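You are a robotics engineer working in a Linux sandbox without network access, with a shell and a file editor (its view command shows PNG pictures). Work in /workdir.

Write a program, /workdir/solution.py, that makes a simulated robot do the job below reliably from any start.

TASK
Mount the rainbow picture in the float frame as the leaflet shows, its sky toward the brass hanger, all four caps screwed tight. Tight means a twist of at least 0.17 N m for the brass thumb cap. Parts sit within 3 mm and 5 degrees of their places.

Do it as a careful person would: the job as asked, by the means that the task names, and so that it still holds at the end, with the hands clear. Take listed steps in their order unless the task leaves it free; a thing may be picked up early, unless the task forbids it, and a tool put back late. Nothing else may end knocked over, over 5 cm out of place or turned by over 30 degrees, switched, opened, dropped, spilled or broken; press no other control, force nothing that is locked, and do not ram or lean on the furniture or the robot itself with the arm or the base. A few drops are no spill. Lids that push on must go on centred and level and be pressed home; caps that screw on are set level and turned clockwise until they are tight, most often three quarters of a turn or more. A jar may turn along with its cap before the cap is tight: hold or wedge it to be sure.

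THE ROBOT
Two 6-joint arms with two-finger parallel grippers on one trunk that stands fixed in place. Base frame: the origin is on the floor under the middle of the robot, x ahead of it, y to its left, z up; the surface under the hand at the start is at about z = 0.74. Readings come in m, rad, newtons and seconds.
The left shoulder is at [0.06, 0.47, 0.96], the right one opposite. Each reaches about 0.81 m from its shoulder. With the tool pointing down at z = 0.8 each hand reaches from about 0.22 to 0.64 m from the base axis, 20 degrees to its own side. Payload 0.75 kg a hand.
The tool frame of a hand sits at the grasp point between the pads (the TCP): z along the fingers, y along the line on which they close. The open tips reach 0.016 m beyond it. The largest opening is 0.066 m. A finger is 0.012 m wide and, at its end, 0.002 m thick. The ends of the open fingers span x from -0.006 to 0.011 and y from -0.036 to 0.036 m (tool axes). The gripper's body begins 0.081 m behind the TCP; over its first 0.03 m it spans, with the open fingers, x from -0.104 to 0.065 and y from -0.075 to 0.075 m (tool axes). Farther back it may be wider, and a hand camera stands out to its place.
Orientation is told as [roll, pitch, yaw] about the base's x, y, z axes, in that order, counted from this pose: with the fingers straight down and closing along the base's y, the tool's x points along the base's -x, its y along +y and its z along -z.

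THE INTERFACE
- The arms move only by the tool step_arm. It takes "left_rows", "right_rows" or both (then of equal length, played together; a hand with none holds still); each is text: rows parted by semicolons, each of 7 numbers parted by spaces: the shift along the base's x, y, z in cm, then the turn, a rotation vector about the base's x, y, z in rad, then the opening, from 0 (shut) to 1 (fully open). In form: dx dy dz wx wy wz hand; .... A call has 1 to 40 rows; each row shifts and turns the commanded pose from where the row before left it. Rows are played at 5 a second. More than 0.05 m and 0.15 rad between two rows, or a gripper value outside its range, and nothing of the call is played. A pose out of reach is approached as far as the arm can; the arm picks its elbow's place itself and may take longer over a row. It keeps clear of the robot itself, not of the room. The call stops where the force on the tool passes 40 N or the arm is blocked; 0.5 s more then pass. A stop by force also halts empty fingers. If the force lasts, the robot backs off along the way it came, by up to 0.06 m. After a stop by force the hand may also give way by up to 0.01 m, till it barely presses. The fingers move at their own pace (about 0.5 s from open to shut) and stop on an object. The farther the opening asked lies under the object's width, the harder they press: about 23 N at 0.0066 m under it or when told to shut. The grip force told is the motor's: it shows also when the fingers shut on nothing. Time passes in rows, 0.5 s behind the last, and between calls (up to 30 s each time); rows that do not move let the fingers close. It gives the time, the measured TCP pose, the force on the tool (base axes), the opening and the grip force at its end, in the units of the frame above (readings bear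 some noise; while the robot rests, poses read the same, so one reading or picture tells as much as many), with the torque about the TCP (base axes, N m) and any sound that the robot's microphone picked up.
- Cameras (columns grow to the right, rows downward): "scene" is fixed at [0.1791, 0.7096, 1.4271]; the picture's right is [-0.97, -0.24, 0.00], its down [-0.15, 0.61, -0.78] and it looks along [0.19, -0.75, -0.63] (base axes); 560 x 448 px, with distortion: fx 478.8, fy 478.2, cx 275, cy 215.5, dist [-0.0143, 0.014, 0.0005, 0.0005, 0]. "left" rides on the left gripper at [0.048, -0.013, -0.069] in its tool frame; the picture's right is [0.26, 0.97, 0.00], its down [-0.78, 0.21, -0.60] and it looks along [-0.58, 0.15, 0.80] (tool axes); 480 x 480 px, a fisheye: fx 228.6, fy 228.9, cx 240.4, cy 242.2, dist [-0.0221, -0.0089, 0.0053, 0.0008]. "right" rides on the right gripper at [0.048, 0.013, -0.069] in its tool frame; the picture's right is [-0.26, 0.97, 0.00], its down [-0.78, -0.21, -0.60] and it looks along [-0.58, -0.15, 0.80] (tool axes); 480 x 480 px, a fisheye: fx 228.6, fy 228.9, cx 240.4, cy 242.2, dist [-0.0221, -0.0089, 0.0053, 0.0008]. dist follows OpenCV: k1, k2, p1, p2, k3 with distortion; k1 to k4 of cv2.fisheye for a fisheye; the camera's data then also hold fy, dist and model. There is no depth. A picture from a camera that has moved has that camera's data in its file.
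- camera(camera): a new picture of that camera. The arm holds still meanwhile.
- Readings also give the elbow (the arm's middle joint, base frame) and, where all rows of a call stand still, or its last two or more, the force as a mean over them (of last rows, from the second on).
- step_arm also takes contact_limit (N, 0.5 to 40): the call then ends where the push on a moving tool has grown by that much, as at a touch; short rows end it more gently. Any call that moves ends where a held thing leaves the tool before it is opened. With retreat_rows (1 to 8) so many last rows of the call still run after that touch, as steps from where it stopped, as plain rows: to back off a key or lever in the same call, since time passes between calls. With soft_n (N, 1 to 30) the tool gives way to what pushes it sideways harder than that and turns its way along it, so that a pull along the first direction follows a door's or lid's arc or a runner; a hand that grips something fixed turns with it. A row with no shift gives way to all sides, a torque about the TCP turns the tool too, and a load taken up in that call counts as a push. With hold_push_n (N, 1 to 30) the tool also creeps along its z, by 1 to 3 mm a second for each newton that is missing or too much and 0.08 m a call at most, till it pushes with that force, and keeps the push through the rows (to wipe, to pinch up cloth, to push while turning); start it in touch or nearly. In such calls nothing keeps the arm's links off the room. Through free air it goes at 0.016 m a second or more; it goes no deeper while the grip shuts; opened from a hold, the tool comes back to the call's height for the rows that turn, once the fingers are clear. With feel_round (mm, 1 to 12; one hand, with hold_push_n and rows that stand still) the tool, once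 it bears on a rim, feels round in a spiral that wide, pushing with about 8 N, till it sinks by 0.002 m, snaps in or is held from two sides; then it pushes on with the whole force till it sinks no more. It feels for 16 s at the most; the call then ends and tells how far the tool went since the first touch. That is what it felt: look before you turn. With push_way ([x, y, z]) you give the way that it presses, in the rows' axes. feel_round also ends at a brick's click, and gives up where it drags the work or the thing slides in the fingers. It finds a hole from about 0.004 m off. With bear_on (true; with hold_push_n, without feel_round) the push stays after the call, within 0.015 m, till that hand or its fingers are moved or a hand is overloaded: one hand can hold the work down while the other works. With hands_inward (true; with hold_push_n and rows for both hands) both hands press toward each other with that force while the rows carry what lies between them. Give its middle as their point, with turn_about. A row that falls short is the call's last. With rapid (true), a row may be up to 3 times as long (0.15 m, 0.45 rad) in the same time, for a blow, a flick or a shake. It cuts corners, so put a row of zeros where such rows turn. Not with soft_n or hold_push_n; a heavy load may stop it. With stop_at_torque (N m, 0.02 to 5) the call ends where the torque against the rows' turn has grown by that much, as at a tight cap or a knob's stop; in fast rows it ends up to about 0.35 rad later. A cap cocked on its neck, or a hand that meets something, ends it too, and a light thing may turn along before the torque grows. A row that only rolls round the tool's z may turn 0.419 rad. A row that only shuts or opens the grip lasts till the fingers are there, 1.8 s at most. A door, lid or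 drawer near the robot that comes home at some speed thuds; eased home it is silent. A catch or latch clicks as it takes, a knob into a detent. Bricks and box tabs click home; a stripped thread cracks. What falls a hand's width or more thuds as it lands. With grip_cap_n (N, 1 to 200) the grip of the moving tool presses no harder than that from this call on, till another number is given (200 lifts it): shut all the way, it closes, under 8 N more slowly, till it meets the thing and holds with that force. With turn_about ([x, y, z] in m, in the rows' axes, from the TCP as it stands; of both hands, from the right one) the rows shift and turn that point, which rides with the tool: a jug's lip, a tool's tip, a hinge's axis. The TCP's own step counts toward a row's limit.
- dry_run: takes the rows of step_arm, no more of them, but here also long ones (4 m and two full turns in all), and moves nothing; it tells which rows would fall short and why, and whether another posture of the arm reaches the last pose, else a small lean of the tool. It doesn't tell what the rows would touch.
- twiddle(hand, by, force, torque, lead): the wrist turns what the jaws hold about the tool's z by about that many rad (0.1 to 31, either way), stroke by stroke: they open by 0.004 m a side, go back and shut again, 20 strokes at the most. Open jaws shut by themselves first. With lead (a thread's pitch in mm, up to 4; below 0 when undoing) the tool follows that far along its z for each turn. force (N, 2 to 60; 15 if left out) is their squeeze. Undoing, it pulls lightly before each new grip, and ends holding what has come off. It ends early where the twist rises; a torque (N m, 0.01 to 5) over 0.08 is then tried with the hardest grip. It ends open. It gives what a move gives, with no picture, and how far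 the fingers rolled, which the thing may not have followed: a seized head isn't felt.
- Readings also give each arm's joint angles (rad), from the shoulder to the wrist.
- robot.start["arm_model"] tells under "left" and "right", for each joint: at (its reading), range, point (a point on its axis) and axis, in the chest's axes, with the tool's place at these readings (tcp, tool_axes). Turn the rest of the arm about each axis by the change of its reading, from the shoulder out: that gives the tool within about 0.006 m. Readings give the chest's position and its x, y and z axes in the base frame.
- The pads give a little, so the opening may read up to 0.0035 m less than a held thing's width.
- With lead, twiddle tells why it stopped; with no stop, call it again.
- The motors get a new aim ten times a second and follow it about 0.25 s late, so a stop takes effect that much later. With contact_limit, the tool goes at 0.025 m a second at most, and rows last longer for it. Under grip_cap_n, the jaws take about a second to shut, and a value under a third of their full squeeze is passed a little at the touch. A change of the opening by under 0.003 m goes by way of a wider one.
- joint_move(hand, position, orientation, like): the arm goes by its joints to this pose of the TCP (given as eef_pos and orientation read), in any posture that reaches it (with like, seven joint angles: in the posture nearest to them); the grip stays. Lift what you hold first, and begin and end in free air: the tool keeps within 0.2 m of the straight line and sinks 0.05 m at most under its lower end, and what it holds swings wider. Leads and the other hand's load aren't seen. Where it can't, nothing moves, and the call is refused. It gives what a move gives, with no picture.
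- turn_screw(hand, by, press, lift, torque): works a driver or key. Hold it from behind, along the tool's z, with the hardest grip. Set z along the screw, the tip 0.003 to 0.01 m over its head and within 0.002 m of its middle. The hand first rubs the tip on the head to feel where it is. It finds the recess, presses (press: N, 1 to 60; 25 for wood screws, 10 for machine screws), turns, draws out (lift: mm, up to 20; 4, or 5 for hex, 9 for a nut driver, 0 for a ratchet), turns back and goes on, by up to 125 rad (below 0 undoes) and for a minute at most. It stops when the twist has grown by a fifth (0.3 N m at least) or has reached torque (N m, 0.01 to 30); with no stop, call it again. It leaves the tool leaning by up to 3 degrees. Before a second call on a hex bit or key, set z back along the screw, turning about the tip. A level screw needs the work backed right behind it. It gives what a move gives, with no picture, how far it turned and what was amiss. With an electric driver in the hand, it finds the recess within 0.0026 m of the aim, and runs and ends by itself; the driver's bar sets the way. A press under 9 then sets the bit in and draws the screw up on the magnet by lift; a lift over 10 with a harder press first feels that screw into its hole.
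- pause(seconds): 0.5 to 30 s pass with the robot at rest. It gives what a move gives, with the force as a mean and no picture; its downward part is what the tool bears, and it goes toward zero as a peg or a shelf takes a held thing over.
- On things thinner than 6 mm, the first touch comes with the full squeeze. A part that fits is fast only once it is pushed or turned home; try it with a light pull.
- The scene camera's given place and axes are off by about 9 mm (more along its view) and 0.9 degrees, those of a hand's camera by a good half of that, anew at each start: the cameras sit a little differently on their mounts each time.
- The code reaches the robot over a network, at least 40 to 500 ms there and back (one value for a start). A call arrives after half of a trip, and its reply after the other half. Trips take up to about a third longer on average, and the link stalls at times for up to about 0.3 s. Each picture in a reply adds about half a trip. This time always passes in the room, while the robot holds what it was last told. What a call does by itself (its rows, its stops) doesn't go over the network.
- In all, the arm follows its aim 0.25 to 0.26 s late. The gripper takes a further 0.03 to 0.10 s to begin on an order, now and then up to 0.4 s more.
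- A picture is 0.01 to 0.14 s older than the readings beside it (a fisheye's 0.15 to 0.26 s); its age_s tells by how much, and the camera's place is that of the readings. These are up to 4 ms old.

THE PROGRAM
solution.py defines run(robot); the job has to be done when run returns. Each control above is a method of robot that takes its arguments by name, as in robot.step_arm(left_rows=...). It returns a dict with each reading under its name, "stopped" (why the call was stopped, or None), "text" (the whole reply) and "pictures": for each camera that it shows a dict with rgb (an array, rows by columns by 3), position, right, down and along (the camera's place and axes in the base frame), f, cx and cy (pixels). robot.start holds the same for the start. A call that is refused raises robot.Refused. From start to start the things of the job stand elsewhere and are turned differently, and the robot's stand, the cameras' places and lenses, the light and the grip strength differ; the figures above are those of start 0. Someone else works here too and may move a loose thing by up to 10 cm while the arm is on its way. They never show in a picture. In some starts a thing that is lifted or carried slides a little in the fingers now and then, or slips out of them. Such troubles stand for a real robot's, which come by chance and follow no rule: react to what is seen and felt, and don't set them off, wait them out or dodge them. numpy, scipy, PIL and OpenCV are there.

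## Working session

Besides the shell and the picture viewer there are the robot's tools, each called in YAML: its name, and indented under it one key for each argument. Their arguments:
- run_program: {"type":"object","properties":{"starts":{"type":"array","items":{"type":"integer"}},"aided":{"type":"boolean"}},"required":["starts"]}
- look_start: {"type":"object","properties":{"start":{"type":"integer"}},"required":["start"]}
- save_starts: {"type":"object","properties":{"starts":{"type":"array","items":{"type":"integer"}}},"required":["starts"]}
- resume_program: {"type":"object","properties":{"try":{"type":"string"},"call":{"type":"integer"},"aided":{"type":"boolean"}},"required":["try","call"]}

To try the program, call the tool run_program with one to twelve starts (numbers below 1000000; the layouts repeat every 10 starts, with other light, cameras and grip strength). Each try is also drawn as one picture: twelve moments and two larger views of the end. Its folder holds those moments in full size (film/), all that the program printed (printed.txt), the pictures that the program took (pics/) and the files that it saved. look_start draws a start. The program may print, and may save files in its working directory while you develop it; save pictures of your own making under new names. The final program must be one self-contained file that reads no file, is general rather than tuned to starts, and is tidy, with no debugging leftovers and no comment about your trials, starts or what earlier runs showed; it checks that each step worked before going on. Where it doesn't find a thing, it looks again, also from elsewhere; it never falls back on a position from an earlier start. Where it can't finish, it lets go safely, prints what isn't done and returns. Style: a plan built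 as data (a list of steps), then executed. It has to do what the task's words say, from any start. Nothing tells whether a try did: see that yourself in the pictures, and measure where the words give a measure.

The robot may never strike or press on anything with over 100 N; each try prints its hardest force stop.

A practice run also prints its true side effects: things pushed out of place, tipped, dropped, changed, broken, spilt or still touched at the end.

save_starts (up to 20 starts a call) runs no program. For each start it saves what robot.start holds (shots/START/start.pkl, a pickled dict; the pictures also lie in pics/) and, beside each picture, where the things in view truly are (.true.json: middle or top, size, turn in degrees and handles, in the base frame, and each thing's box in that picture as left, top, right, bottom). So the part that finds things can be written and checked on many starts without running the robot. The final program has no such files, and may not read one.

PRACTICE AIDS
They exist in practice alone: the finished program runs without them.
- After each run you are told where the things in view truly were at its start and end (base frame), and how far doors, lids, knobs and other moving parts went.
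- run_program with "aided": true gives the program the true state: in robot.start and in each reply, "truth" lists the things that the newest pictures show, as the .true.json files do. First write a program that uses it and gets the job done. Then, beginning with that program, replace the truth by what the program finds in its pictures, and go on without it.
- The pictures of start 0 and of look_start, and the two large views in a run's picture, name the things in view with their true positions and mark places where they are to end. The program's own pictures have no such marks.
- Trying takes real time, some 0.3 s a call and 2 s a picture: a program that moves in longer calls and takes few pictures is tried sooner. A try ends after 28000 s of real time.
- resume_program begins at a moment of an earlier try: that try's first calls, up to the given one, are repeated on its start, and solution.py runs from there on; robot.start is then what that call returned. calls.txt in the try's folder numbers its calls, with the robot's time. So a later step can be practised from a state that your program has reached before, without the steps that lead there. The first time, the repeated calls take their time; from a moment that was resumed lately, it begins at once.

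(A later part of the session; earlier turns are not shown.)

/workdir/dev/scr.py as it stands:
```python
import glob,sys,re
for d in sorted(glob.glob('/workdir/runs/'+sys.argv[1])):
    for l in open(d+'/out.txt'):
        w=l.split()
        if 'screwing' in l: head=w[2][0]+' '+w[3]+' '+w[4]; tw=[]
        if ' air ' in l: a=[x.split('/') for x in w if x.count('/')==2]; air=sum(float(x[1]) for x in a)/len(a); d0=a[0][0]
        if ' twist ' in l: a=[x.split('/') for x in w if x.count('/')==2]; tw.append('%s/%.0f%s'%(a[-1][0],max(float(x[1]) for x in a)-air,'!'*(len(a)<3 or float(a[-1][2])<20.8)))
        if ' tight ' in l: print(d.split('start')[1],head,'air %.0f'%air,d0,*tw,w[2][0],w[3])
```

run_program:
  starts: [74,64,53,70,71,72,75,76,77,79,73,88]
  aided: true

```text
start 74: the program ran to its end; ended at 1615 s after 799 calls; force stops 0; side effects: none; picture: runs/016_start74/film.png
truly, at the start (base frame, m): rainbow gem panel middle [0.435, 0.165, 0.776], turned -90.0 degrees; clear acrylic pane middle [0.435, -0.375, 0.775], turned -90.0 degrees; silver spacer middle [0.675, 0.217, 0.748], turned -79.0 degrees; silver spacer middle [0.636, 0.101, 0.758], turned 81.0 degrees; silver spacer middle [0.691, -0.169, 0.748], turned -89.0 degrees; silver spacer middle [0.349, 0.193, 0.758], turned -8.0 degrees; brass thumb cap middle [0.616, -0.382, 0.756], turned -53.0 degrees; brass thumb cap middle [0.362, -0.13, 0.756], turned 175.0 degrees; brass thumb cap middle [0.53, -0.436, 0.756], turned 124.0 degrees; brass thumb cap middle [0.614, -0.435, 0.756], turned -131.0 degrees; walnut frame back middle [0.517, -0.105, 0.774], turned -90.0 degrees; frame project board middle [0.495, -0.105, 0.756], turned -90.0 degrees
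truly, at the end (base frame, m): rainbow gem panel middle [0.501, -0.113, 0.766], turned -93.0 degrees; clear acrylic pane middle [0.5, -0.112, 0.787], turned -92.0 degrees; silver spacer middle [0.565, -0.03, 0.776], turned -40.0 degrees; silver spacer middle [0.445, -0.024, 0.776], turned 0.0 degrees; silver spacer middle [0.436, -0.194, 0.776], turned 102.0 degrees; silver spacer middle [0.557, -0.199, 0.776], turned -109.0 degrees; brass thumb cap middle [0.564, -0.03, 0.796], turned 9.0 degrees; brass thumb cap middle [0.556, -0.199, 0.796], turned -66.0 degrees; brass thumb cap middle [0.436, -0.194, 0.796], turned 108.0 degrees; brass thumb cap middle [0.444, -0.024, 0.796], turned -47.0 degrees; pink t-shirt middle [0.664, 0.435, 0.776], its own corners (two of the hem, then the upper outer ends) [[0.657, 0.499, 0.745], [0.644, 0.467, 0.746], [0.682, 0.357, 0.745], [0.632, 0.513, 0.746]], the middle of its top edge [0.696, 0.495, 0.777], 20% lying open; walnut frame back middle [0.512, -0.112, 0.774], turned -93.0 degrees; frame project board middle [0.496, -0.104, 0.756], turned -90.0 degrees
While trying to put on the top left spacer: a spacer was no longer in its place.
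The picture is mounted.

start 64: the program ran to its end; ended at 1480 s after 831 calls; force stops 0; side effects: none; picture: runs/016_start64/film.png
truly, at the start (base frame, m): rainbow gem panel middle [0.435, 0.165, 0.776], turned -90.0 degrees; clear acrylic pane middle [0.435, -0.375, 0.775], turned -90.0 degrees; silver spacer middle [0.675, 0.216, 0.748], turned -79.0 degrees; silver spacer middle [0.636, 0.101, 0.758], turned 81.0 degrees; silver spacer middle [0.691, -0.169, 0.748], turned -89.0 degrees; silver spacer middle [0.349, 0.193, 0.758], turned -8.0 degrees; brass thumb cap middle [0.616, -0.382, 0.756], turned -53.0 degrees; brass thumb cap middle [0.362, -0.13, 0.756], turned 175.0 degrees; brass thumb cap middle [0.53, -0.436, 0.756], turned 124.0 degrees; brass thumb cap middle [0.614, -0.435, 0.756], turned -131.0 degrees; walnut frame back middle [0.517, -0.105, 0.774], turned -90.0 degrees; frame project board middle [0.495, -0.105, 0.756], turned -90.0 degrees
truly, at the end (base frame, m): rainbow gem panel middle [0.501, -0.107, 0.766], turned -91.0 degrees; clear acrylic pane middle [0.501, -0.108, 0.787], turned -90.0 degrees; silver spacer middle [0.561, -0.023, 0.776], turned 2.0 degrees; silver spacer middle [0.441, -0.022, 0.776], turned 3.0 degrees; silver spacer middle [0.56, -0.192, 0.776], turned 73.0 degrees; silver spacer middle [0.44, -0.191, 0.776], turned -138.0 degrees; brass thumb cap middle [0.561, -0.023, 0.796], turned 11.0 degrees; brass thumb cap middle [0.56, -0.193, 0.796], turned -66.0 degrees; brass thumb cap middle [0.44, -0.192, 0.796], turned 103.0 degrees; brass thumb cap middle [0.441, -0.022, 0.796], turned -69.0 degrees; pink t-shirt middle [0.664, 0.435, 0.776], its own corners (two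 of the hem, then the upper outer ends) [[0.657, 0.499, 0.745], [0.644, 0.467, 0.746], [0.683, 0.357, 0.745], [0.632, 0.513, 0.746]], the middle of its top edge [0.696, 0.494, 0.777], 20% lying open; walnut frame back middle [0.513, -0.107, 0.774], turned -90.0 degrees; frame project board middle [0.496, -0.104, 0.756], turned -90.0 degrees
The picture is mounted.

start 53: the program ran to its end; ended at 1542 s after 804 calls; force stops 0; side effects: none; picture: runs/016_start53/film.png
truly, at the start (base frame, m): rainbow gem panel middle [0.385, 0.115, 0.776], turned -90.0 degrees; clear acrylic pane middle [0.385, -0.425, 0.775], turned -90.0 degrees; silver spacer middle [0.315, -0.019, 0.758], turned -101.0 degrees; silver spacer middle [0.626, 0.073, 0.749], turned 128.0 degrees; silver spacer middle [0.324, -0.102, 0.758], turned -130.0 degrees; silver spacer middle [0.288, 0.072, 0.758], turned 83.0 degrees; brass thumb cap middle [0.502, -0.31, 0.756], turned -79.0 degrees; brass thumb cap middle [0.618, -0.274, 0.748], turned -167.0 degrees; brass thumb cap middle [0.501, -0.368, 0.756], turned 4.0 degrees; brass thumb cap middle [0.456, -0.3, 0.756], turned 6.0 degrees; walnut frame back middle [0.467, -0.155, 0.774], turned -90.0 degrees; frame project board middle [0.445, -0.155, 0.756], turned -90.0 degrees
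truly, at the end (base frame, m): rainbow gem panel middle [0.47, -0.182, 0.766], turned -111.0 degrees; clear acrylic pane middle [0.469, -0.182, 0.787], turned -111.0 degrees; silver spacer middle [0.495, -0.282, 0.776], turned -123.0 degrees; silver spacer middle [0.445, -0.08, 0.776], turned 28.0 degrees; silver spacer middle [0.382, -0.239, 0.776], turned -151.0 degrees; silver spacer middle [0.556, -0.123, 0.776], turned -19.0 degrees; brass thumb cap middle [0.383, -0.239, 0.796], turned 168.0 degrees; brass thumb cap middle [0.556, -0.123, 0.796], turned 159.0 degrees; brass thumb cap middle [0.444, -0.08, 0.796], turned -36.0 degrees; brass thumb cap middle [0.495, -0.282, 0.796], turned -116.0 degrees; walnut frame back middle [0.481, -0.185, 0.774], turned -111.0 degrees; pink t-shirt middle [0.614, 0.385, 0.776], its own corners (two of the hem, then the upper outer ends) [[0.607, 0.449, 0.745], [0.594, 0.417, 0.746], [0.633, 0.307, 0.745], [0.582, 0.463, 0.746]], the middle of its top edge [0.646, 0.444, 0.777], 20% lying open; frame project board middle [0.445, -0.155, 0.756], turned -90.0 degrees; white washing basket middle [0.715, 0.39, 0.77], turned -90.0 degrees
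While trying to mount the picture: the picture would not go on the studs.
While trying to mount the picture: the picture would not go on the studs.
The picture is mounted.

start 70: the program ran to its end; ended at 1462 s after 775 calls; force stops 0; side effects: none; picture: runs/016_start70/film.png
truly, at the start (base frame, m): rainbow gem panel middle [0.335, 0.215, 0.776], turned -90.0 degrees; clear acrylic pane middle [0.335, -0.325, 0.775], turned -90.0 degrees; silver spacer middle [0.365, 0.343, 0.758], turned 45.0 degrees; silver spacer middle [0.578, 0.137, 0.749], turned -42.0 degrees; silver spacer middle [0.329, 0.323, 0.758], turned -176.0 degrees; silver spacer middle [0.502, 0.24, 0.758], turned -171.0 degrees; brass thumb cap middle [0.638, -0.359, 0.748], turned -149.0 degrees; brass thumb cap middle [0.582, 0.012, 0.748], turned -77.0 degrees; brass thumb cap middle [0.518, -0.214, 0.756], turned 131.0 degrees; brass thumb cap middle [0.51, -0.349, 0.756], turned 122.0 degrees; walnut frame back middle [0.417, -0.055, 0.774], turned -90.0 degrees; frame project board middle [0.395, -0.055, 0.756], turned -90.0 degrees; pink t-shirt middle [0.564, 0.485, 0.776], its own corners (two of the hem, then the upper outer ends) [[0.557, 0.549, 0.745], [0.544, 0.517, 0.746], [0.583, 0.407, 0.745], [0.532, 0.563, 0.746]], the middle of its top edge [0.596, 0.544, 0.777], 20% lying open
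truly, at the end (base frame, m): rainbow gem panel middle [0.397, -0.056, 0.766], turned -95.0 degrees; clear acrylic pane middle [0.395, -0.055, 0.787], turned -95.0 degrees; silver spacer middle [0.328, -0.136, 0.776], turned 119.0 degrees; silver spacer middle [0.448, -0.146, 0.776], turned 92.0 degrees; silver spacer middle [0.342, 0.033, 0.776], turned -175.0 degrees; brass thumb cap middle [0.329, -0.136, 0.796], turned 11.0 degrees; brass thumb cap middle [0.462, 0.023, 0.796], turned -167.0 degrees; brass thumb cap middle [0.343, 0.033, 0.796], turned 99.0 degrees; brass thumb cap middle [0.448, -0.146, 0.796], turned 96.0 degrees; pink t-shirt middle [0.564, 0.485, 0.776], its own corners (two of the hem, then the upper outer ends) [[0.557, 0.549, 0.745], [0.544, 0.517, 0.746], [0.583, 0.407, 0.745], [0.532, 0.563, 0.746]], the middle of its top edge [0.596, 0.544, 0.777], 20% lying open; walnut frame back middle [0.407, -0.057, 0.774], turned -95.0 degrees; frame project board middle [0.395, -0.055, 0.756], turned -90.0 degrees; white washing basket middle [0.665, 0.49, 0.77], turned -90.0 degrees
While trying to mount the picture: the picture slipped out of the hand.
The picture is mounted.

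start 71: the program ran to its end; ended at 1560 s after 703 calls; force stops 0; side effects: none; picture: runs/016_start71/film.png
truly, at the start (base frame, m): rainbow gem panel middle [0.385, 0.165, 0.776], turned -90.0 degrees; clear acrylic pane middle [0.385, -0.375, 0.775], turned -90.0 degrees; silver spacer middle [0.531, 0.279, 0.758], turned 69.0 degrees; silver spacer middle [0.294, 0.132, 0.758], turned 33.0 degrees; silver spacer middle [0.441, 0.039, 0.758], turned 43.0 degrees; silver spacer middle [0.583, 0.108, 0.758], turned 76.0 degrees; brass thumb cap middle [0.295, -0.068, 0.756], turned -75.0 degrees; brass thumb cap middle [0.619, -0.218, 0.748], turned -103.0 degrees; brass thumb cap middle [0.532, -0.27, 0.756], turned -44.0 degrees; brass thumb cap middle [0.492, -0.372, 0.756], turned -9.0 degrees; walnut frame back middle [0.467, -0.105, 0.774], turned -90.0 degrees; frame project board middle [0.445, -0.105, 0.756], turned -90.0 degrees; float frame leaflet middle [0.759, -0.086, 0.873], turned -94.0 degrees
truly, at the end (base frame, m): rainbow gem panel middle [0.449, -0.109, 0.766], turned -92.0 degrees; clear acrylic pane middle [0.45, -0.111, 0.787], turned -92.0 degrees; silver spacer middle [0.392, -0.024, 0.776], turned 54.0 degrees; silver spacer middle [0.507, -0.198, 0.776], turned -136.0 degrees; silver spacer middle [0.387, -0.194, 0.776], turned 153.0 degrees; silver spacer middle [0.512, -0.028, 0.776], turned 123.0 degrees; brass thumb cap middle [0.507, -0.197, 0.796], turned -94.0 degrees; brass thumb cap middle [0.512, -0.027, 0.796], turned -101.0 degrees; brass thumb cap middle [0.392, -0.024, 0.796], turned -75.0 degrees; brass thumb cap middle [0.387, -0.194, 0.796], turned -29.0 degrees; pink t-shirt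 middle [0.614, 0.435, 0.776], its own corners (two of the hem, then the upper outer ends) [[0.607, 0.499, 0.745], [0.594, 0.467, 0.746], [0.632, 0.357, 0.745], [0.582, 0.513, 0.746]], the middle of its top edge [0.646, 0.495, 0.777], 20% lying open; walnut frame back middle [0.461, -0.111, 0.774], turned -92.0 degrees; frame project board middle [0.446, -0.104, 0.756], turned -90.0 degrees; white washing basket middle [0.715, 0.44, 0.77], turned -90.0 degrees
While trying to mount the pane: the pane slipped out of the hand.
The picture is mounted.

start 72: the program ran to its end; ended at 1636 s after 792 calls; force stops 0; side effects: none; picture: runs/016_start72/film.png
truly, at the start (base frame, m): rainbow gem panel middle [0.335, 0.215, 0.776], turned -90.0 degrees; clear acrylic pane middle [0.335, -0.325, 0.775], turned -90.0 degrees; silver spacer middle [0.573, 0.183, 0.749], turned 45.0 degrees; silver spacer middle [0.272, 0.084, 0.758], turned -119.0 degrees; silver spacer middle [0.425, 0.23, 0.758], turned 121.0 degrees; silver spacer middle [0.262, -0.105, 0.758], turned -35.0 degrees; brass thumb cap middle [0.543, -0.261, 0.756], turned -19.0 degrees; brass thumb cap middle [0.527, -0.47, 0.752], turned -178.0 degrees; brass thumb cap middle [0.264, -0.179, 0.756], turned 9.0 degrees; brass thumb cap middle [0.429, -0.489, 0.748], turned 33.0 degrees; walnut frame back middle [0.417, -0.055, 0.774], turned -90.0 degrees; frame project board middle [0.395, -0.055, 0.756], turned -90.0 degrees; pink t-shirt middle [0.564, 0.485, 0.776], its own corners (two of the hem, then the upper outer ends) [[0.557, 0.549, 0.745], [0.544, 0.517, 0.746], [0.583, 0.407, 0.745], [0.532, 0.563, 0.746]], the middle of its top edge [0.596, 0.544, 0.777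], 20% lying open
truly, at the end (base frame, m): rainbow gem panel middle [0.405, -0.053, 0.766], turned -94.0 degrees; clear acrylic pane middle [0.405, -0.052, 0.787], turned -94.0 degrees; silver spacer middle [0.471, 0.028, 0.776], turned -49.0 degrees; silver spacer middle [0.338, -0.132, 0.776], turned -27.0 degrees; silver spacer middle [0.351, 0.037, 0.776], turned 108.0 degrees; brass thumb cap middle [0.458, -0.142, 0.796], turned -81.0 degrees; brass thumb cap middle [0.471, 0.028, 0.796], turned 164.0 degrees; brass thumb cap middle [0.351, 0.037, 0.796], turned -15.0 degrees; brass thumb cap middle [0.338, -0.133, 0.796], turned -84.0 degrees; pink t-shirt middle [0.564, 0.485, 0.776], its own corners (two of the hem, then the upper outer ends) [[0.557, 0.549, 0.745], [0.544, 0.517, 0.746], [0.583, 0.407, 0.745], [0.532, 0.563, 0.746]], the middle of its top edge [0.596, 0.544, 0.777], 20% lying open; walnut frame back middle [0.416, -0.053, 0.774], turned -94.0 degrees; frame project board middle [0.395, -0.055, 0.756], turned -90.0 degrees; white washing basket middle [0.665, 0.49, 0.77], turned -90.0 degrees
While trying to mount the picture: the picture slipped out of the hand.
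While trying to screw on the top left cap: the right arm was held up or lost its load.
While trying to screw on the top left cap: the right arm was held up or lost its load.
While trying to screw on the top left cap: a cap did not stay where it was put.
The picture is mounted.

start 75: the program ran to its end; ended at 871 s after 505 calls; force stops 0; side effects: none; picture: runs/016_start75/film.png
truly, at the start (base frame, m): rainbow gem panel middle [0.385, 0.215, 0.776], turned -90.0 degrees; clear acrylic pane middle [0.385, -0.325, 0.775], turned -90.0 degrees; silver spacer middle [0.585, 0.367, 0.748], turned -179.0 degrees; silver spacer middle [0.644, 0.182, 0.749], turned 124.0 degrees; silver spacer middle [0.603, 0.305, 0.758], turned 30.0 degrees; silver spacer middle [0.387, 0.33, 0.758], turned 49.0 degrees; brass thumb cap middle [0.292, -0.253, 0.756], turned 24.0 degrees; brass thumb cap middle [0.515, -0.382, 0.756], turned 157.0 degrees; brass thumb cap middle [0.446, -0.447, 0.756], turned -162.0 degrees; brass thumb cap middle [0.512, -0.201, 0.756], turned -18.0 degrees; walnut frame back middle [0.467, -0.055, 0.774], turned -90.0 degrees; frame project board middle [0.445, -0.055, 0.756], turned -90.0 degrees
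truly, at the end (base frame, m): rainbow gem panel middle [0.455, -0.056, 0.766], turned -90.0 degrees; clear acrylic pane middle [0.385, -0.297, 0.775], turned -89.0 degrees; silver spacer middle [0.396, -0.141, 0.776], turned -63.0 degrees; silver spacer middle [0.515, 0.03, 0.776], turned 42.0 degrees; silver spacer middle [0.396, 0.029, 0.776], turned -79.0 degrees; silver spacer middle [0.516, -0.141, 0.776], turned -40.0 degrees; brass thumb cap middle [0.292, -0.253, 0.756], turned 24.0 degrees; brass thumb cap middle [0.515, -0.382, 0.756], turned 157.0 degrees; brass thumb cap middle [0.446, -0.447, 0.756], turned -162.0 degrees; brass thumb cap middle [0.512, -0.201, 0.756], turned -18.0 degrees; pink t-shirt middle [0.614, 0.485, 0.776], its own corners (two of the hem, then the upper outer ends) [[0.607, 0.549, 0.745], [0.594, 0.517, 0.746], [0.633, 0.407, 0.745], [0.582, 0.563, 0.746]], the middle of its top edge [0.646, 0.544, 0.777], 20% lying open; walnut frame back middle [0.468, -0.056, 0.774], turned -90.0 degrees; frame project board middle [0.445, -0.055, 0.756], turned -90.0 degrees
While trying to mount the pane: the pane slipped out of the hand.
While trying to mount the pane: the pane would not go on the studs.
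While trying to mount the pane: the pane would not go on the studs.
While trying to mount the pane: the pane would not go on the studs.
Not done: mount the pane; seat the pane; screw on the top left cap; screw on the top right cap; screw on the bottom left cap; screw on the bottom right cap

start 76: the program ran to its end; ended at 1502 s after 760 calls; force stops 0; side effects: none; picture: runs/016_start76/film.png
truly, at the start (base frame, m): rainbow gem panel middle [0.335, 0.215, 0.776], turned -90.0 degrees; clear acrylic pane middle [0.335, -0.325, 0.775], turned -90.0 degrees; silver spacer middle [0.276, 0.043, 0.758], turned 91.0 degrees; silver spacer middle [0.576, 0.326, 0.748], turned -93.0 degrees; silver spacer middle [0.575, 0.195, 0.748], turned -87.0 degrees; silver spacer middle [0.437, 0.129, 0.758], turned -66.0 degrees; brass thumb cap middle [0.273, -0.078, 0.756], turned -7.0 degrees; brass thumb cap middle [0.309, -0.205, 0.756], turned -14.0 degrees; brass thumb cap middle [0.549, -0.265, 0.756], turned -123.0 degrees; brass thumb cap middle [0.464, -0.312, 0.756], turned 170.0 degrees; walnut frame back middle [0.417, -0.055, 0.774], turned -90.0 degrees; frame project board middle [0.395, -0.055, 0.756], turned -90.0 degrees; float frame leaflet middle [0.726, -0.166, 0.873], turned -83.0 degrees
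truly, at the end (base frame, m): rainbow gem panel middle [0.401, -0.06, 0.766], turned -91.0 degrees; clear acrylic pane middle [0.401, -0.059, 0.787], turned -90.0 degrees; silver spacer middle [0.462, 0.025, 0.776], turned -33.0 degrees; silver spacer middle [0.34, -0.144, 0.776], turned 27.0 degrees; silver spacer middle [0.342, 0.026, 0.776], turned -68.0 degrees; brass thumb cap middle [0.462, 0.024, 0.796], turned -36.0 degrees; brass thumb cap middle [0.342, 0.026, 0.796], turned -51.0 degrees; brass thumb cap middle [0.34, -0.144, 0.796], turned 168.0 degrees; brass thumb cap middle [0.46, -0.146, 0.796], turned 151.0 degrees; pink t-shirt middle [0.564, 0.485, 0.776], its own corners (two of the hem, then the upper outer ends) [[0.557, 0.549, 0.745], [0.544, 0.517, 0.746], [0.582, 0.407, 0.745], [0.532, 0.563, 0.746]], the middle of its top edge [0.596, 0.545, 0.777], 20% lying open; walnut frame back middle [0.413, -0.06, 0.774], turned -91.0 degrees; frame project board middle [0.395, -0.055, 0.756], turned -90.0 degrees; white washing basket middle [0.665, 0.49, 0.77], turned -90.0 degrees
While trying to mount the picture: emulated unseen.
While trying to mount the picture: the picture would not go on the studs.
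The picture is mounted.

start 77: the program ran to its end; ended at 1550 s after 701 calls; force stops 0; side effects: none; picture: runs/016_start77/film.png
truly, at the start (base frame, m): rainbow gem panel middle [0.335, 0.215, 0.776], turned -90.0 degrees; clear acrylic pane middle [0.335, -0.325, 0.775], turned -90.0 degrees; silver spacer middle [0.524, 0.338, 0.758], turned -41.0 degrees; silver spacer middle [0.518, 0.209, 0.758], turned -108.0 degrees; silver spacer middle [0.57, 0.257, 0.749], turned -122.0 degrees; silver spacer middle [0.438, 0.288, 0.758], turned 146.0 degrees; brass thumb cap middle [0.486, -0.199, 0.756], turned 100.0 degrees; brass thumb cap middle [0.439, -0.328, 0.756], turned -86.0 degrees; brass thumb cap middle [0.457, -0.45, 0.756], turned 121.0 degrees; brass thumb cap middle [0.538, -0.315, 0.756], turned -156.0 degrees; walnut frame back middle [0.417, -0.055, 0.774], turned -90.0 degrees; frame project board middle [0.395, -0.055, 0.756], turned -90.0 degrees
truly, at the end (base frame, m): rainbow gem panel middle [0.397, -0.057, 0.766], turned -92.0 degrees; clear acrylic pane middle [0.396, -0.058, 0.787], turned -92.0 degrees; silver spacer middle [0.34, 0.029, 0.776], turned -132.0 degrees; silver spacer middle [0.335, -0.141, 0.776], turned -11.0 degrees; silver spacer middle [0.459, 0.026, 0.776], turned 176.0 degrees; silver spacer middle [0.455, -0.144, 0.776], turned -8.0 degrees; brass thumb cap middle [0.334, -0.141, 0.796], turned 0.0 degrees; brass thumb cap middle [0.339, 0.029, 0.796], turned -104.0 degrees; brass thumb cap middle [0.454, -0.144, 0.796], turned 9.0 degrees; brass thumb cap middle [0.459, 0.026, 0.796], turned -37.0 degrees; pink t-shirt middle [0.564, 0.485, 0.776], its own corners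 (two of the hem, then the upper outer ends) [[0.557, 0.549, 0.745], [0.544, 0.517, 0.746], [0.583, 0.407, 0.745], [0.532, 0.563, 0.746]], the middle of its top edge [0.596, 0.544, 0.777], 20% lying open; walnut frame back middle [0.409, -0.058, 0.774], turned -92.0 degrees; frame project board middle [0.395, -0.055, 0.756], turned -90.0 degrees; white washing basket middle [0.665, 0.49, 0.77], turned -90.0 degrees
While trying to put on the bottom right spacer: a spacer was no longer in its place.
While trying to mount the pane: emulated unseen.
The picture is mounted.

start 79: the program ran to its end; ended at 1526 s after 800 calls; force stops 0; side effects: none; picture: runs/016_start79/film.png
truly, at the start (base frame, m): rainbow gem panel middle [0.335, 0.215, 0.776], turned -90.0 degrees; clear acrylic pane middle [0.335, -0.325, 0.775], turned -90.0 degrees; silver spacer middle [0.546, 0.13, 0.758], turned 84.0 degrees; silver spacer middle [0.488, 0.195, 0.758], turned -134.0 degrees; silver spacer middle [0.579, 0.284, 0.748], turned 92.0 degrees; silver spacer middle [0.393, 0.102, 0.758], turned -61.0 degrees; brass thumb cap middle [0.277, -0.137, 0.756], turned -129.0 degrees; brass thumb cap middle [0.264, -0.067, 0.756], turned -21.0 degrees; brass thumb cap middle [0.286, -0.184, 0.756], turned -66.0 degrees; brass thumb cap middle [0.379, -0.445, 0.756], turned -34.0 degrees; walnut frame back middle [0.417, -0.055, 0.774], turned -90.0 degrees; frame project board middle [0.395, -0.055, 0.756], turned -90.0 degrees; float frame leaflet middle [0.726, -0.117, 0.873], turned -95.0 degrees
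truly, at the end (base frame, m): rainbow gem panel middle [0.398, -0.052, 0.766], turned -89.0 degrees; clear acrylic pane middle [0.398, -0.053, 0.787], turned -89.0 degrees; silver spacer middle [0.337, 0.032, 0.776], turned -133.0 degrees; silver spacer middle [0.34, -0.139, 0.776], turned -106.0 degrees; silver spacer middle [0.46, -0.136, 0.776], turned -21.0 degrees; brass thumb cap middle [0.46, -0.137, 0.796], turned -145.0 degrees; brass thumb cap middle [0.457, 0.033, 0.796], turned 21.0 degrees; brass thumb cap middle [0.34, -0.139, 0.796], turned -83.0 degrees; brass thumb cap middle [0.337, 0.031, 0.796], turned -120.0 degrees; pink t-shirt middle [0.564, 0.485, 0.776], its own corners (two of the hem, then the upper outer ends) [[0.557, 0.549, 0.745], [0.544, 0.517, 0.746], [0.583, 0.407, 0.745], [0.532, 0.563, 0.746]], the middle of its top edge [0.596, 0.544, 0.777], 20% lying open; walnut frame back middle [0.41, -0.052, 0.774], turned -89.0 degrees; frame project board middle [0.395, -0.055, 0.756], turned -90.0 degrees; white washing basket middle [0.665, 0.49, 0.77], turned -90.0 degrees
While trying to seat the picture: the picture does not lie in its place.
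While trying to put on the top left spacer: a spacer was no longer in its place.
While trying to put on the top right spacer: the spacer would not go on its stud.
While trying to seat the pane: the pane does not lie in its place.
While trying to screw on the top right cap: the cap would not go on its stud.
The picture is mounted.

start 73: the program ran to its end; ended at 1330 s after 685 calls; force stops 0; side effects: none; picture: runs/016_start73/film.png
truly, at the start (base frame, m): rainbow gem panel middle [0.385, 0.115, 0.776], turned -90.0 degrees; clear acrylic pane middle [0.385, -0.425, 0.775], turned -90.0 degrees; silver spacer middle [0.315, -0.019, 0.758], turned -101.0 degrees; silver spacer middle [0.626, 0.073, 0.749], turned 128.0 degrees; silver spacer middle [0.324, -0.102, 0.758], turned -130.0 degrees; silver spacer middle [0.288, 0.072, 0.758], turned 83.0 degrees; brass thumb cap middle [0.502, -0.31, 0.756], turned -79.0 degrees; brass thumb cap middle [0.618, -0.274, 0.748], turned -167.0 degrees; brass thumb cap middle [0.501, -0.368, 0.756], turned 4.0 degrees; brass thumb cap middle [0.456, -0.3, 0.756], turned 6.0 degrees; walnut frame back middle [0.467, -0.155, 0.774], turned -90.0 degrees; frame project board middle [0.445, -0.155, 0.756], turned -90.0 degrees
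truly, at the end (base frame, m): rainbow gem panel middle [0.449, -0.16, 0.766], turned -91.0 degrees; clear acrylic pane middle [0.449, -0.16, 0.787], turned -91.0 degrees; silver spacer middle [0.387, -0.244, 0.776], turned -103.0 degrees; silver spacer middle [0.391, -0.073, 0.776], turned 58.0 degrees; silver spacer middle [0.507, -0.246, 0.776], turned -131.0 degrees; silver spacer middle [0.511, -0.076, 0.776], turned 1.0 degrees; brass thumb cap middle [0.39, -0.073, 0.796], turned -156.0 degrees; brass thumb cap middle [0.51, -0.076, 0.796], turned -175.0 degrees; brass thumb cap middle [0.507, -0.246, 0.796], turned -10.0 degrees; brass thumb cap middle [0.387, -0.243, 0.796], turned -91.0 degrees; walnut frame back middle [0.461, -0.16, 0.774], turned -91.0 degrees; pink t-shirt middle [0.614, 0.385, 0.776], its own corners (two of the hem, then the upper outer ends) [[0.607, 0.449, 0.745], [0.594, 0.417, 0.746], [0.633, 0.307, 0.745], [0.582, 0.463, 0.746]], the middle of its top edge [0.646, 0.444, 0.777], 20% lying open; frame project board middle [0.446, -0.154, 0.756], turned -90.0 degrees; white washing basket middle [0.715, 0.39, 0.77], turned -90.0 degrees
The picture is mounted.

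start 88: the program ran to its end; ended at 1618 s after 870 calls; force stops 0; side effects: none; picture: runs/016_start88/film.png
truly, at the start (base frame, m): rainbow gem panel middle [0.435, 0.215, 0.776], turned -90.0 degrees; clear acrylic pane middle [0.435, -0.325, 0.775], turned -90.0 degrees; silver spacer middle [0.536, 0.315, 0.758], turned -100.0 degrees; silver spacer middle [0.468, 0.366, 0.748], turned 0.0 degrees; silver spacer middle [0.355, -0.008, 0.758], turned 126.0 degrees; brass thumb cap middle [0.532, -0.199, 0.756], turned 146.0 degrees; brass thumb cap middle [0.547, -0.274, 0.756], turned -117.0 degrees; brass thumb cap middle [0.538, -0.345, 0.756], turned 18.0 degrees; brass thumb cap middle [0.671, -0.149, 0.748], turned 100.0 degrees; walnut frame back middle [0.517, -0.055, 0.774], turned -90.0 degrees; frame project board middle [0.495, -0.055, 0.756], turned -90.0 degrees; pink t-shirt middle [0.664, 0.485, 0.776], its own corners (two of the hem, then the upper outer ends) [[0.657, 0.549, 0.745], [0.644, 0.517, 0.746], [0.683, 0.407, 0.745], [0.632, 0.563, 0.746]], the middle of its top edge [0.696, 0.544, 0.777], 20% lying open
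truly, at the end (base frame, m): rainbow gem panel middle [0.502, -0.057, 0.766], turned -93.0 degrees; clear acrylic pane middle [0.502, -0.058, 0.787], turned -93.0 degrees; silver spacer middle [0.446, 0.03, 0.776], turned -24.0 degrees; silver spacer middle [0.565, 0.024, 0.776], turned -117.0 degrees; silver spacer middle [0.558, -0.145, 0.776], turned 110.0 degrees; silver spacer middle [0.438, -0.14, 0.776], turned 123.0 degrees; brass thumb cap middle [0.438, -0.141, 0.796], turned 50.0 degrees; brass thumb cap middle [0.446, 0.029, 0.796], turned 27.0 degrees; brass thumb cap middle [0.558, -0.146, 0.796], turned 173.0 degrees; brass thumb cap middle [0.566, 0.024, 0.796], turned 78.0 degrees; pink t-shirt middle [0.664, 0.485, 0.776], its own corners (two of the hem, then the upper outer ends) [[0.657, 0.549, 0.745], [0.644, 0.517, 0.746], [0.683, 0.407, 0.745], [0.632, 0.563, 0.746]], the middle of its top edge [0.696, 0.544, 0.777], 20% lying open; walnut frame back middle [0.514, -0.059, 0.774], turned -93.0 degrees; frame project board middle [0.496, -0.055, 0.756], turned -90.0 degrees
A cap is screwed down, but the fingers slip on it before the full twist is felt.
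The picture is mounted.
```

```bash
cd /workdir; awk '/== mount the picture/{p=1} /== seat the picture/{p=0} p' runs/016_start53/out.txt | cut -c1-130 | sed 's/plate watch_plate/wp/' | head -60
```

```text
55  == mount the picture t=134 [-0.3 -0.7] 0.00 T(0 0 34 y-90 t0)
62   close r [0.1 -0.4 -0.2]
68   close l [-0.6 0.6 -0.1]
71   lifted 3.30 T(-69 238 108 y-91 t12)
73   wp 0.80 [-0.2 22.1 95.8] [12.6 -0.0 -1.0] T(0 21 95 y-91 t13) T(0 0 34 y-90 t0)
75   wp 0.81 [-0.1 -3.9 85.3] [12.2 0.1 -0.0] T(0 -5 85 y-90 t12) T(0 0 34 y-90 t0)
77   wp 0.81 [-0.9 -4.8 83.4] [11.9 0.0 -0.4] T(0 -6 84 y-90 t12) T(0 0 34 y-90 t0)
79   wp 0.81 [0.3 -4.7 84.1] [12.2 -0.5 -0.2] T(1 -6 84 y-90 t12) T(0 0 34 y-90 t0)
81   wp 0.82 [1.6 -5.3 78.5] [12.7 -0.2 -0.2] T(2 -6 79 y-90 t12) T(0 0 34 y-90 t0)
81  hook_on False
84   wp 0.80 [0.8 20.6 98.4] [12.3 -0.0 -0.1] T(1 20 99 y-90 t12) T(0 0 34 y-90 t0)
86   wp 0.81 [1.1 -2.1 86.2] [12.3 0.0 0.1] T(2 -3 86 y-90 t12) T(0 0 34 y-90 t0)
88   wp 0.81 [0.6 -4.0 83.4] [12.1 -0.1 -0.3] T(1 -5 84 y-90 t12) T(0 0 34 y-90 t0)
90   wp 0.81 [1.8 -5.6 78.0] [12.3 -0.2 -0.2] T(2 -7 78 y-91 t12) T(0 0 34 y-90 t0)
90  hook_on False
93   wp 0.79 [0.5 20.3 97.1] [12.9 0.1 -0.4] T(1 19 97 y-91 t13) T(0 0 34 y-90 t0)
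95   wp 0.81 [0.0 -2.3 84.9] [12.4 0.1 -0.0] T(0 -3 85 y-90 t12) T(0 0 34 y-90 t0)
97   wp 0.81 [-0.2 -4.8 82.9] [12.0 -0.1 -0.5] T(0 -6 83 y-91 t12) T(0 0 34 y-90 t0)
99   wp 0.81 [1.7 -5.8 78.3] [12.5 -0.2 -0.3] T(2 -7 78 y-90 t12) T(0 0 34 y-90 t0)
99  hook_on False
102   wp 0.79 [-0.0 21.2 98.1] [12.9 -0.2 -0.4] T(0 20 98 y-90 t13) T(0 0 34 y-90 t0)
104   wp 0.81 [0.9 -1.8 85.4] [12.3 0.1 -0.0] T(1 -3 86 y-90 t12) T(0 0 34 y-90 t0)
106   wp 0.81 [0.3 -3.6 83.3] [12.1 0.2 -0.5] T(1 -5 83 y-91 t12) T(0 0 34 y-90 t0)
108   wp 0.81 [1.8 -5.3 78.5] [12.7 -0.2 -0.4] T(2 -6 79 y-90 t13) T(0 0 34 y-90 t0)
108  hook_on False
111   wp 0.81 [1.7 20.3 97.8] [12.7 -0.4 -0.4] T(2 19 98 y-90 t12) T(0 0 34 y-90 t0)
113   wp 0.80 [-1.0 -3.0 85.9] [12.1 -0.2 -0.5] T(0 -4 86 y-91 t12) T(0 0 34 y-90 t0)
115   wp 0.81 [-0.2 -4.0 83.4] [12.2 0.2 -0.6] T(0 -5 84 y-91 t12) T(0 0 34 y-90 t0)
117   wp 0.82 [1.8 -5.5 78.2] [12.5 -0.2 -0.5] T(2 -7 78 y-91 t12) T(0 0 34 y-90 t0)
117  hook_on False
118  TROUBLE the picture would not go on the studs
136   close r [0.1 -0.4 -0.3]
144   close l [-0.7 -0.0 -0.8]
147   lifted 3.50 T(-70 231 107 y-92 t12)
149   wp 0.81 [-0.6 21.9 95.3] [13.0 -0.1 -0.8] T(0 20 95 y-91 t13) T(0 0 34 y-90 t0)
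151   wp 0.81 [0.4 -4.1 85.7] [12.3 0.0 -0.1] T(1 -5 86 y-90 t12) T(0 0 34 y-90 t0)
153   wp 0.81 [-0.4 -4.7 84.0] [11.9 -0.2 -0.3] T(0 -6 84 y-90 t12) T(0 0 34 y-90 t0)
155   wp 0.82 [1.7 -5.9 78.1] [12.3 -0.2 -0.2] T(2 -7 78 y-90 t12) T(0 0 34 y-90 t0)
155  hook_on False
158   wp 0.80 [0.1 20.4 97.3] [13.1 -0.0 -0.3] T(0 20 97 y-90 t13) T(0 0 34 y-90 t0)
160   wp 0.81 [0.7 -2.6 85.4] [12.3 0.2 -0.0] T(1 -4 85 y-90 t12) T(0 0 34 y-90 t0)
162   wp 0.81 [-0.7 -3.9 83.1] [12.0 -0.3 -0.5] T(0 -5 83 y-91 t12) T(0 0 34 y-90 t0)
164   wp 0.81 [1.0 -3.8 82.9] [12.3 0.2 -0.2] T(2 -5 83 y-90 t12) T(0 0 34 y-90 t0)
166   wp 0.81 [1.6 -5.9 78.3] [12.6 -0.2 -0.5] T(2 -7 78 y-91 t12) T(0 0 34 y-90 t0)
166  hook_on False
169   wp 0.81 [1.0 19.9 99.0] [12.6 -0.3 -0.5] T(2 19 99 y-91 t12) T(0 0 34 y-90 t0)
171   wp 0.81 [-0.6 -2.6 85.1] [12.1 0.2 -0.4] T(0 -4 85 y-91 t12) T(0 0 34 y-90 t0)
173   wp 0.81 [1.1 -3.9 83.4] [12.0 -0.2 -0.4] T(2 -5 83 y-90 t12) T(0 0 34 y-90 t0)
175   wp 0.82 [1.8 -5.4 78.5] [12.7 -0.2 -0.5] T(3 -6 79 y-91 t12) T(0 0 34 y-90 t0)
175  hook_on False
178   wp 0.79 [0.0 20.0 98.2] [12.7 -0.1 -0.7] T(0 19 98 y-91 t12) T(0 0 34 y-90 t0)
180   wp 0.80 [0.8 -3.0 86.7] [12.3 0.1 -0.3] T(2 -4 87 y-90 t12) T(0 0 34 y-90 t0)
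182   wp 0.82 [0.0 -4.1 82.4] [12.0 0.2 -0.6] T(1 -5 82 y-91 t12) T(0 0 34 y-90 t0)
184   wp 0.82 [1.3 -5.5 78.6] [12.7 -0.2 -0.6] T(2 -7 79 y-91 t12) T(0 0 34 y-90 t0)
184  hook_on False
187   wp 0.80 [1.0 19.5 98.9] [12.6 -0.1 -0.8] T(1 19 98 y-91 t12) T(0 0 34 y-90 t0)
189   wp 0.80 [1.3 -2.5 86.4] [12.0 -0.4 0.0] T(2 -4 86 y-90 t12) T(0 0 34 y-90 t0)
191   wp 0.82 [-1.0 -4.4 82.0] [12.1 0.3 -0.8] T(0 -5 82 y-91 t12) T(0 0 34 y-90 t0)
193   wp 0.81 [0.8 -4.1 83.7] [12.0 -0.4 -0.4] T(2 -5 84 y-90 t12) T(0 0 34 y-90 t0)
195   wp 0.82 [1.8 -5.2 77.9] [12.3 -0.3 -0.5] T(3 -6 78 y-91 t12) T(0 0 34 y-90 t0)
```

```bash
cd /workdir && awk '/== mount the picture/{p=1} /== put on the top left/{p=0} p' runs/016_start53/out.txt | cut -c1-130 | sed 's/plate watch_plate/wp/' | tail -n +61 | grep -B1 -E "hook_on|let_down|TROUBLE|seat|lifted" | grep -v "^--"; echo; for s in 75 76; do echo start $s; awk '/FAULT/{p=1} /== seat/{p=0} p' runs/016_start$s/out.txt | cut -c1-130 | sed 's/plate watch_plate/wp/' | grep -B2 -E "hook_on|let_down|lifted" | grep -v "^--" | head -16; done
```

```text
195  hook_on False
196  TROUBLE the picture would not go on the studs
220   close l [-0.1 0.1 0.8]
223   lifted 3.70 T(-73 226 107 y-91 t12)
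231   wp 0.82 [1.3 -5.9 78.4] [12.6 -0.2 -0.0] T(2 -7 78 y-90 t12) T(0 0 34 y-90 t0)
231  hook_on False
240   wp 0.81 [1.5 -5.6 78.5] [12.6 -0.3 -0.4] T(2 -7 78 y-90 t12) T(0 0 34 y-90 t0)
240  hook_on False
249   wp 0.82 [1.6 -5.6 78.2] [12.6 -0.3 -0.3] T(3 -7 78 y-90 t12) T(0 0 34 y-90 t0)
249  hook_on False
258   wp 0.81 [1.8 -5.9 78.0] [12.4 -0.3 -0.4] T(3 -7 78 y-90 t12) T(0 0 34 y-90 t0)
258  hook_on False
271   wp 0.81 [0.6 -2.7 72.4] [13.9 -0.3 -0.1] T(1 -3 72 y-90 t14) T(0 0 34 y-90 t0)
271  hook_on True
274   plate let_down 0.85 [0.5 0.5 45.8] [-0.0 -0.1 -0.1] T(1 0 46 y-90 t0) T(0 0 34 y-90 t0)
274  let_down True
276  == seat the picture t=473 [0.1 -0.4] -0.02 T(0 0 34 y-90 t0)
279   plate seat_plate 0.79 [0.5 -0.7 24.2] [0.0 0.0 0.2] T(0 -1 26 y-90 t0) T(0 0 34 y-90 t0)

start 75
245  FAULT drop
248   lifted 0.00 T(-71 -259 35 y-92 t0)
265   close l [1.3 1.0 1.0]
271   close r [-0.2 1.7 0.2]
274   lifted 3.60 T(-70 -228 107 y-92 t13)
284   wp 0.71 [1.6 2.0 84.5] [-12.0 -0.3 0.2] T(3 3 87 y-90 t12) T(0 -1 34 y-90 t0)
286   wp 0.69 [3.9 2.0 77.9] [-12.4 -0.5 0.3] T(4 3 79 y-90 t12) T(0 -1 34 y-90 t0)
286  hook_on False
297   wp 0.70 [2.2 0.5 83.7] [-12.3 -0.2 0.1] T(3 1 86 y-90 t13) T(0 -1 34 y-90 t0)
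299   wp 0.68 [3.8 1.2 78.3] [-12.5 -0.4 0.1] T(4 2 80 y-90 t12) T(0 -1 34 y-90 t0)
299  hook_on False
308   wp 0.71 [1.4 1.2 84.6] [-12.1 -0.4 -0.1] T(2 2 87 y-90 t12) T(0 -1 34 y-90 t0)
310   wp 0.69 [2.1 1.5 77.6] [-13.2 0.4 0.6] T(2 3 78 y-89 t13) T(1 -1 34 y-90 t0)
310  hook_on False
317   wp 0.70 [1.7 0.2 85.2] [-12.0 -0.1 0.1] T(3 1 87 y-90 t12) T(1 -1 34 y-90 t0)
319   wp 0.69 [3.2 1.3 78.4] [-12.4 -0.5 -0.2] T(4 2 80 y-90 t13) T(1 -1 34 y-90 t0)
start 76
102   close r [-1.1 -0.2 -0.8]
108   close l [-1.6 0.3 -0.5]
111   lifted 3.50 T(-66 230 108 y-91 t12)
117   wp 0.83 [-1.0 -2.2 82.9] [12.2 0.4 -0.0] T(-1 -3 83 y-90 t12) T(-0 0 34 y-90 t0)
119   wp 0.83 [1.0 -2.9 76.8] [12.5 -0.4 -0.1] T(1 -3 77 y-90 t12) T(-0 0 34 y-90 t0)
119  hook_on False
126   wp 0.83 [0.9 -4.0 82.8] [12.1 -0.4 -0.0] T(1 -5 83 y-90 t12) T(-0 0 34 y-90 t0)
128   wp 0.81 [1.5 -5.2 77.5] [12.1 -0.3 -0.1] T(2 -6 78 y-90 t12) T(-0 0 34 y-90 t0)
128  hook_on False
135   wp 0.83 [-0.7 -3.9 82.9] [11.9 0.2 -0.3] T(0 -5 83 y-90 t12) T(-0 0 34 y-90 t0)
137   wp 0.82 [2.2 -5.7 77.2] [11.9 -0.4 -0.3] T(3 -7 77 y-90 t12) T(-0 0 34 y-90 t0)
137  hook_on False
144   wp 0.82 [1.1 -3.7 82.6] [11.9 -0.2 -0.2] T(2 -5 83 y-90 t12) T(-0 0 34 y-90 t0)
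146   wp 0.82 [1.9 -5.1 77.2] [12.0 -0.4 -0.5] T(2 -6 77 y-91 t12) T(-0 0 34 y-90 t0)
146  hook_on False
157   wp 0.83 [0.9 -4.0 83.6] [12.1 -0.2 -0.4] T(1 -5 84 y-90 t12) T(-0 0 34 y-90 t0)
```

```bash
cd /workdir && for d in runs/011_start* runs/015_start* runs/016_start*; do echo -n "${d#runs/0}: "; grep -E "hook_on|let_down|== mount|slip_on " $d/out.txt | grep -v -E "plate let| load" | awk '/== mount/{printf " |"} /hook_on False/{printf "h"} /hook_on True/{printf "H"} /let_down False/{printf "l"} /let_down True/{printf "L "} /slip_on True/{printf "."} /slip_on False/{printf "x"}'; echo -n "  tries "; grep -c "load slip_on" $d/out.txt; done; grep "==" runs/016_start53/out.txt | cut -c1-100 | tail -12
```

```text
11_start50:  |HL .... |HL ....  tries 8
11_start51:  |HL .... |hHL ....  tries 11
11_start52:  |hHlHL .... |HL ....  tries 9
11_start53:  |hhHL ...  tries 4
11_start54:  |HlHL .... |HL .....  tries 12
11_start55:  |HL .... |HL ....  tries 10
11_start56:  |HlHL .... |hHL ....  tries 10
11_start57:  |HL .... |HL .....  tries 10
11_start58:  |HL ...  tries 4
11_start59:  |HL .... |HL ....  tries 9
15_start60:  |HL .... |HL ....  tries 11
15_start61:  |HL .... |HlHL ....  tries 9
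15_start62:  |HL .... |hHL ....  tries 14
15_start63:  |HL .... |HL ....  tries 10
15_start64:  |HL .... |HL ....  tries 9
15_start65:  |HL .... |HL ....  tries 9
15_start66:  |HL .... |HL ....  tries 13
15_start67:  |HL .... |HL ....  tries 12
15_start68:  |HL .... |HL ....  tries 9
15_start69:  |HL .... |HL ....  tries 15
15_start74:  |HL .  tries 1
15_start78:  |hHL .... |HL ....  tries 8
16_start53:  |hhhhhhhhhhhhhhHL .... |HL ....  tries 8
16_start64:  |HL .... |HL ....  tries 18
16_start70:  |HlHL .... |HL ....  tries 10
16_start71:  |HL .... |hHL ....  tries 8
16_start72:  |hHL .... |HL ....  tries 8
16_start73:  |HL .... |HL ....  tries 9
16_start74:  |HL .... |HL ....  tries 8
16_start75:  |HL .... |hhhhhhhhhhhhhHlh  tries 4
16_start76:  |hhhhhHL .... |HL ....  tries 11
16_start77:  |hHL .... |HL ....  tries 12
16_start79:  |hhHL .... |HL ....  tries 12
16_start88:  |hHL .... |HL ....  tries 12
276  == seat the picture t=473 [0.1 -0.4] -0.02 T(0 0 34 y-90 t0)
279  == put on the top left spacer t=475 [-0.1 -0.1] 0.08 T(0 0 34 y-90 t0)
300  == put on the top right spacer t=525 [0.5 0.4] 0.05 T(0 0 34 y-90 t0)
325  == put on the bottom left spacer t=570 [0.3 -0.2] 0.06 T(0 0 34 y-90 t0)
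344  == put on the bottom right spacer t=611 [-0.2 0.4] -0.05 T(0 0 34 y-90 t0)
368  == make room for the pane t=648 [0.1 0.2] -0.02 T(0 0 34 y-90 t0)
368  == mount the pane t=648 [0.1 0.2] -0.02 T(0 0 34 y-90 t0)
399  == seat the pane t=712 [0.3 -0.0] 0.01 T(0 0 34 y-90 t0)
402  == screw on the top left cap t=715 [0.5 0.1] 0.03 T(0 0 34 y-90 t0)
516  == screw on the top right cap t=939 [-0.4 0.1] 0.08 T(-1 -1 34 y-90 t0)
617  == screw on the bottom left cap t=1143 [-2.0 -2.5] -1.36 T(-2 -4 34 y-91 t0)
712  == screw on the bottom right cap t=1343 [-4.7 -1.8] -1.48 T(-3 -3 34 y-91 t0)
```

```bash
cd /workdir && awk '/== screw on the bottom right/{p=1} p' runs/016_start53/out.txt | cut -c1-150 | tail -32; cd dev; python scr.py '016_*' | cut -c1-150
```

```text
714   refit pick 0.67 [46.8 -153.5 16.5] T(47 -155 16 y-79 t0) sup 0.81
716   refit pick 0.55 [46.7 -154.1 16.5] T(47 -155 16 y-79 t0) sup 0.72
718   refit pick 0.61 [47.1 -154.2 16.5] T(47 -155 16 y-79 t0) sup 0.69
719   caught 23.10 [-0.9 -0.0 0.6]
721   load bring 0.55 0.58 [0.4 -0.1 -0.8 4.4] at [-67.8 -84.6 85.2] T(-67 -86 84 y-139 t0) sup 0.80
723   load steer 0.58 0.62 [0.4 0.0 -0.8 4.7] at [-66.7 -84.3 71.2] T(-66 -85 71 y-139 t0) sup 0.78
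725   load steer 0.62 0.65 [0.4 0.0 -0.8 3.7] at [-65.9 -86.3 70.8] T(-65 -87 71 y-139 t1) sup 0.78
727   load slip_on 0.64 0.67 [0.4 0.0 -0.8 5.0] at [-65.6 -86.1 60.5] T(-65 -87 60 y-139 t0) sup 0.74
727  slip_on True
730   refit release 0.61 [-65.7 -86.6 60.4] T(-65 -87 60 y-139 t0) sup 0.81
730  screwing right 0.00 5.40 0
736   close r [0.9 0.4 0.3]
739   turn -73 M [-18.0 7.0 14.0] w 23.00 33.40 T(-65 -87 60 y-66 t0) [-4.6 -2.8]
745   close r [-0.7 0.1 1.4]
748   turn -145 M [-11.0 17.0 16.0] w 22.30 32.90 T(-65 -87 59 y6 t0) [-4.8 -2.2]
752   close r [-1.2 -0.5 -1.0]
755   turn 142 M [8.0 8.0 11.0] w 23.00 32.80 T(-66 -88 58 y79 t0) [-5.4 -1.7]
759   close r [-0.2 0.7 0.6]
762   turn 70 M [1.0 -1.0 10.0] w 22.60 33.20 T(-66 -87 57 y151 t0) [-5.9 -2.5]
766   close r [0.4 1.2 0.4]
769   turn -4 M [-8.0 15.0 15.0] w 22.50 33.50 T(-66 -87 56 y-136 t0) [-6.3 -1.6]
772   close r [0.7 0.0 0.9]
775   air -4/5/41.7 -4/5/41.7 -4/3/41.7 T(-66 -87 56 y-136 t0)
777   close r [-0.7 -0.1 0.3]
781   twist 9/22/23.2 18/42/22.7 19/33/23.1 T(-67 -87 56 y-159 t0)
785   close r [1.0 1.5 0.2]
789   twist 21/46/23.0 21/26/23.2 21/36/22.5 T(-67 -87 56 y-161 t0)
794   close r [0.2 -0.7 -0.8]
798   twist 28/64/21.4 32/68/21.5 33/65/21.9 T(-72 -84 57 y168 t0)
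800  weak view right 0.24 [[36, 53], [19, 176]]
800  tight True 33 F 0.00
804  end t=1542
53 r 0.35 2.20 air 7 1 22/34 23/33 23/27 T 23
53 r 0.00 5.40 air 11 -2 31/56 31/28 31/32 T 31
53 r 0.00 5.40 air 8 -3 20/41 20/40 21/31 T 21
53 r 0.00 5.40 air 4 -4 19/38 21/42 33/64 T 33
64 r 0.65 1.20 air 4 2 13/19 36/7 38/20 55/29 T 55
64 r 0.00 5.40 air 9 -1 10/16 21/30 21/18 21/30 T 21
64 r 0.20 2.80 air 7 -4 16/21 16/16 17/23 18/18 T 18
64 r 0.00 5.40 air 6 -6 19/43 20/27 20/26 T 20
70 l 0.20 2.60 air 7 -6 14/29 17/31 45/9 45/36 T 45
70 r 0.00 5.40 air 9 -3 18/39 19/38 19/32 T 19
70 l 0.00 5.40 air 9 -10 13/31 17/29 28/55 T 28
70 r 0.00 5.40 air 7 -5 28/71 28/37 28/47 T 28
71 r 0.50 1.80 air 7 3 14/23 16/33 17/29 T 17
71 r 0.00 5.40 air 11 -8 16/31 16/24 17/25 T 17
71 r 0.00 5.40 air 9 -2 14/26 16/26 16/23 T 16
71 r 0.00 5.40 air 12 -6 17/37 18/21 18/22 T 18
72 l 0.20 2.20 air 8 -3 12/27 15/30 16/28 T 16
72 r 0.00 5.40 air 10 -2 16/22 16/29 16/24 T 16
72 l 0.00 5.40 air 13 -2 16/25 16/25 21/31 T 21
72 r 0.00 5.40 air 11 -3 17/20 25/37 25/24 T 25
73 r 0.35 2.20 air 7 2 16/22 17/18 17/21 T 17
73 r 0.00 5.40 air 9 -4 16/27 16/27 17/24 T 17
73 r 0.00 5.40 air 7 -3 16/26 16/23 16/29 T 16
73 r 0.00 5.40 air 7 -5 16/24 17/24 17/28 T 17
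74 r 0.65 1.20 air 5 1 22/14 22/15 22/17 32/19 41/12 49/19 55/29 T 55
74 r 0.00 5.40 air 10 -4 9/19 16/22 20/26 T 20
74 r 0.20 2.60 air 9 1 12/18 15/23 16/17 T 16
74 r 0.00 5.40 air 9 -7 14/27 14/27 15/22 T 15
76 l 0.35 2.40 air 7 3 17/32 18/30 18/19 T 18
76 r 0.00 5.40 air 5 -2 15/36 16/31 17/32 T 17
76 l 0.00 5.40 air 13 -4 14/35 18/27 18/32 T 18
76 r 0.00 5.40 air 7 -1 18/39 19/41 20/28 T 20
77 l 0.20 2.40 air 8 -2 15/29 16/28 19/22 T 19
77 r 0.00 5.40 air 16 -1 18/19 27/46 27/23 T 27
77 l 0.00 5.40 air 9 -3 14/29 17/31 17/36 T 17
77 r 0.00 5.40 air 11 -7 14/17 18/30 19/22 T 19
79 l 0.20 2.60 air 6 3 19/33 20/28 20/41 T 20
79 r 0.00 5.40 air 12 -1 14/23 15/28 17/29 T 17
79 l 0.00 5.40 air 9 0 17/27 17/27 18/27 T 18
79 r 0.00 5.40 air 7 -2 17/29 17/33 18/35 T 18
88 l 0.65 1.40 air 4 -2 11/15 14/12 18/14 18/8 19/16 19/18 19/6 19/13 20/6 20/9 F 20
88 r 0.35 2.20 air 5 -3 14/28 22/26 22/24 T 22
88 l 0.20 2.80 air 7 -8 11/17 12/20 16/19 T 16
88 r 0.00 5.40 air 8 -4 13/30 15/31 15/28 T 15
```

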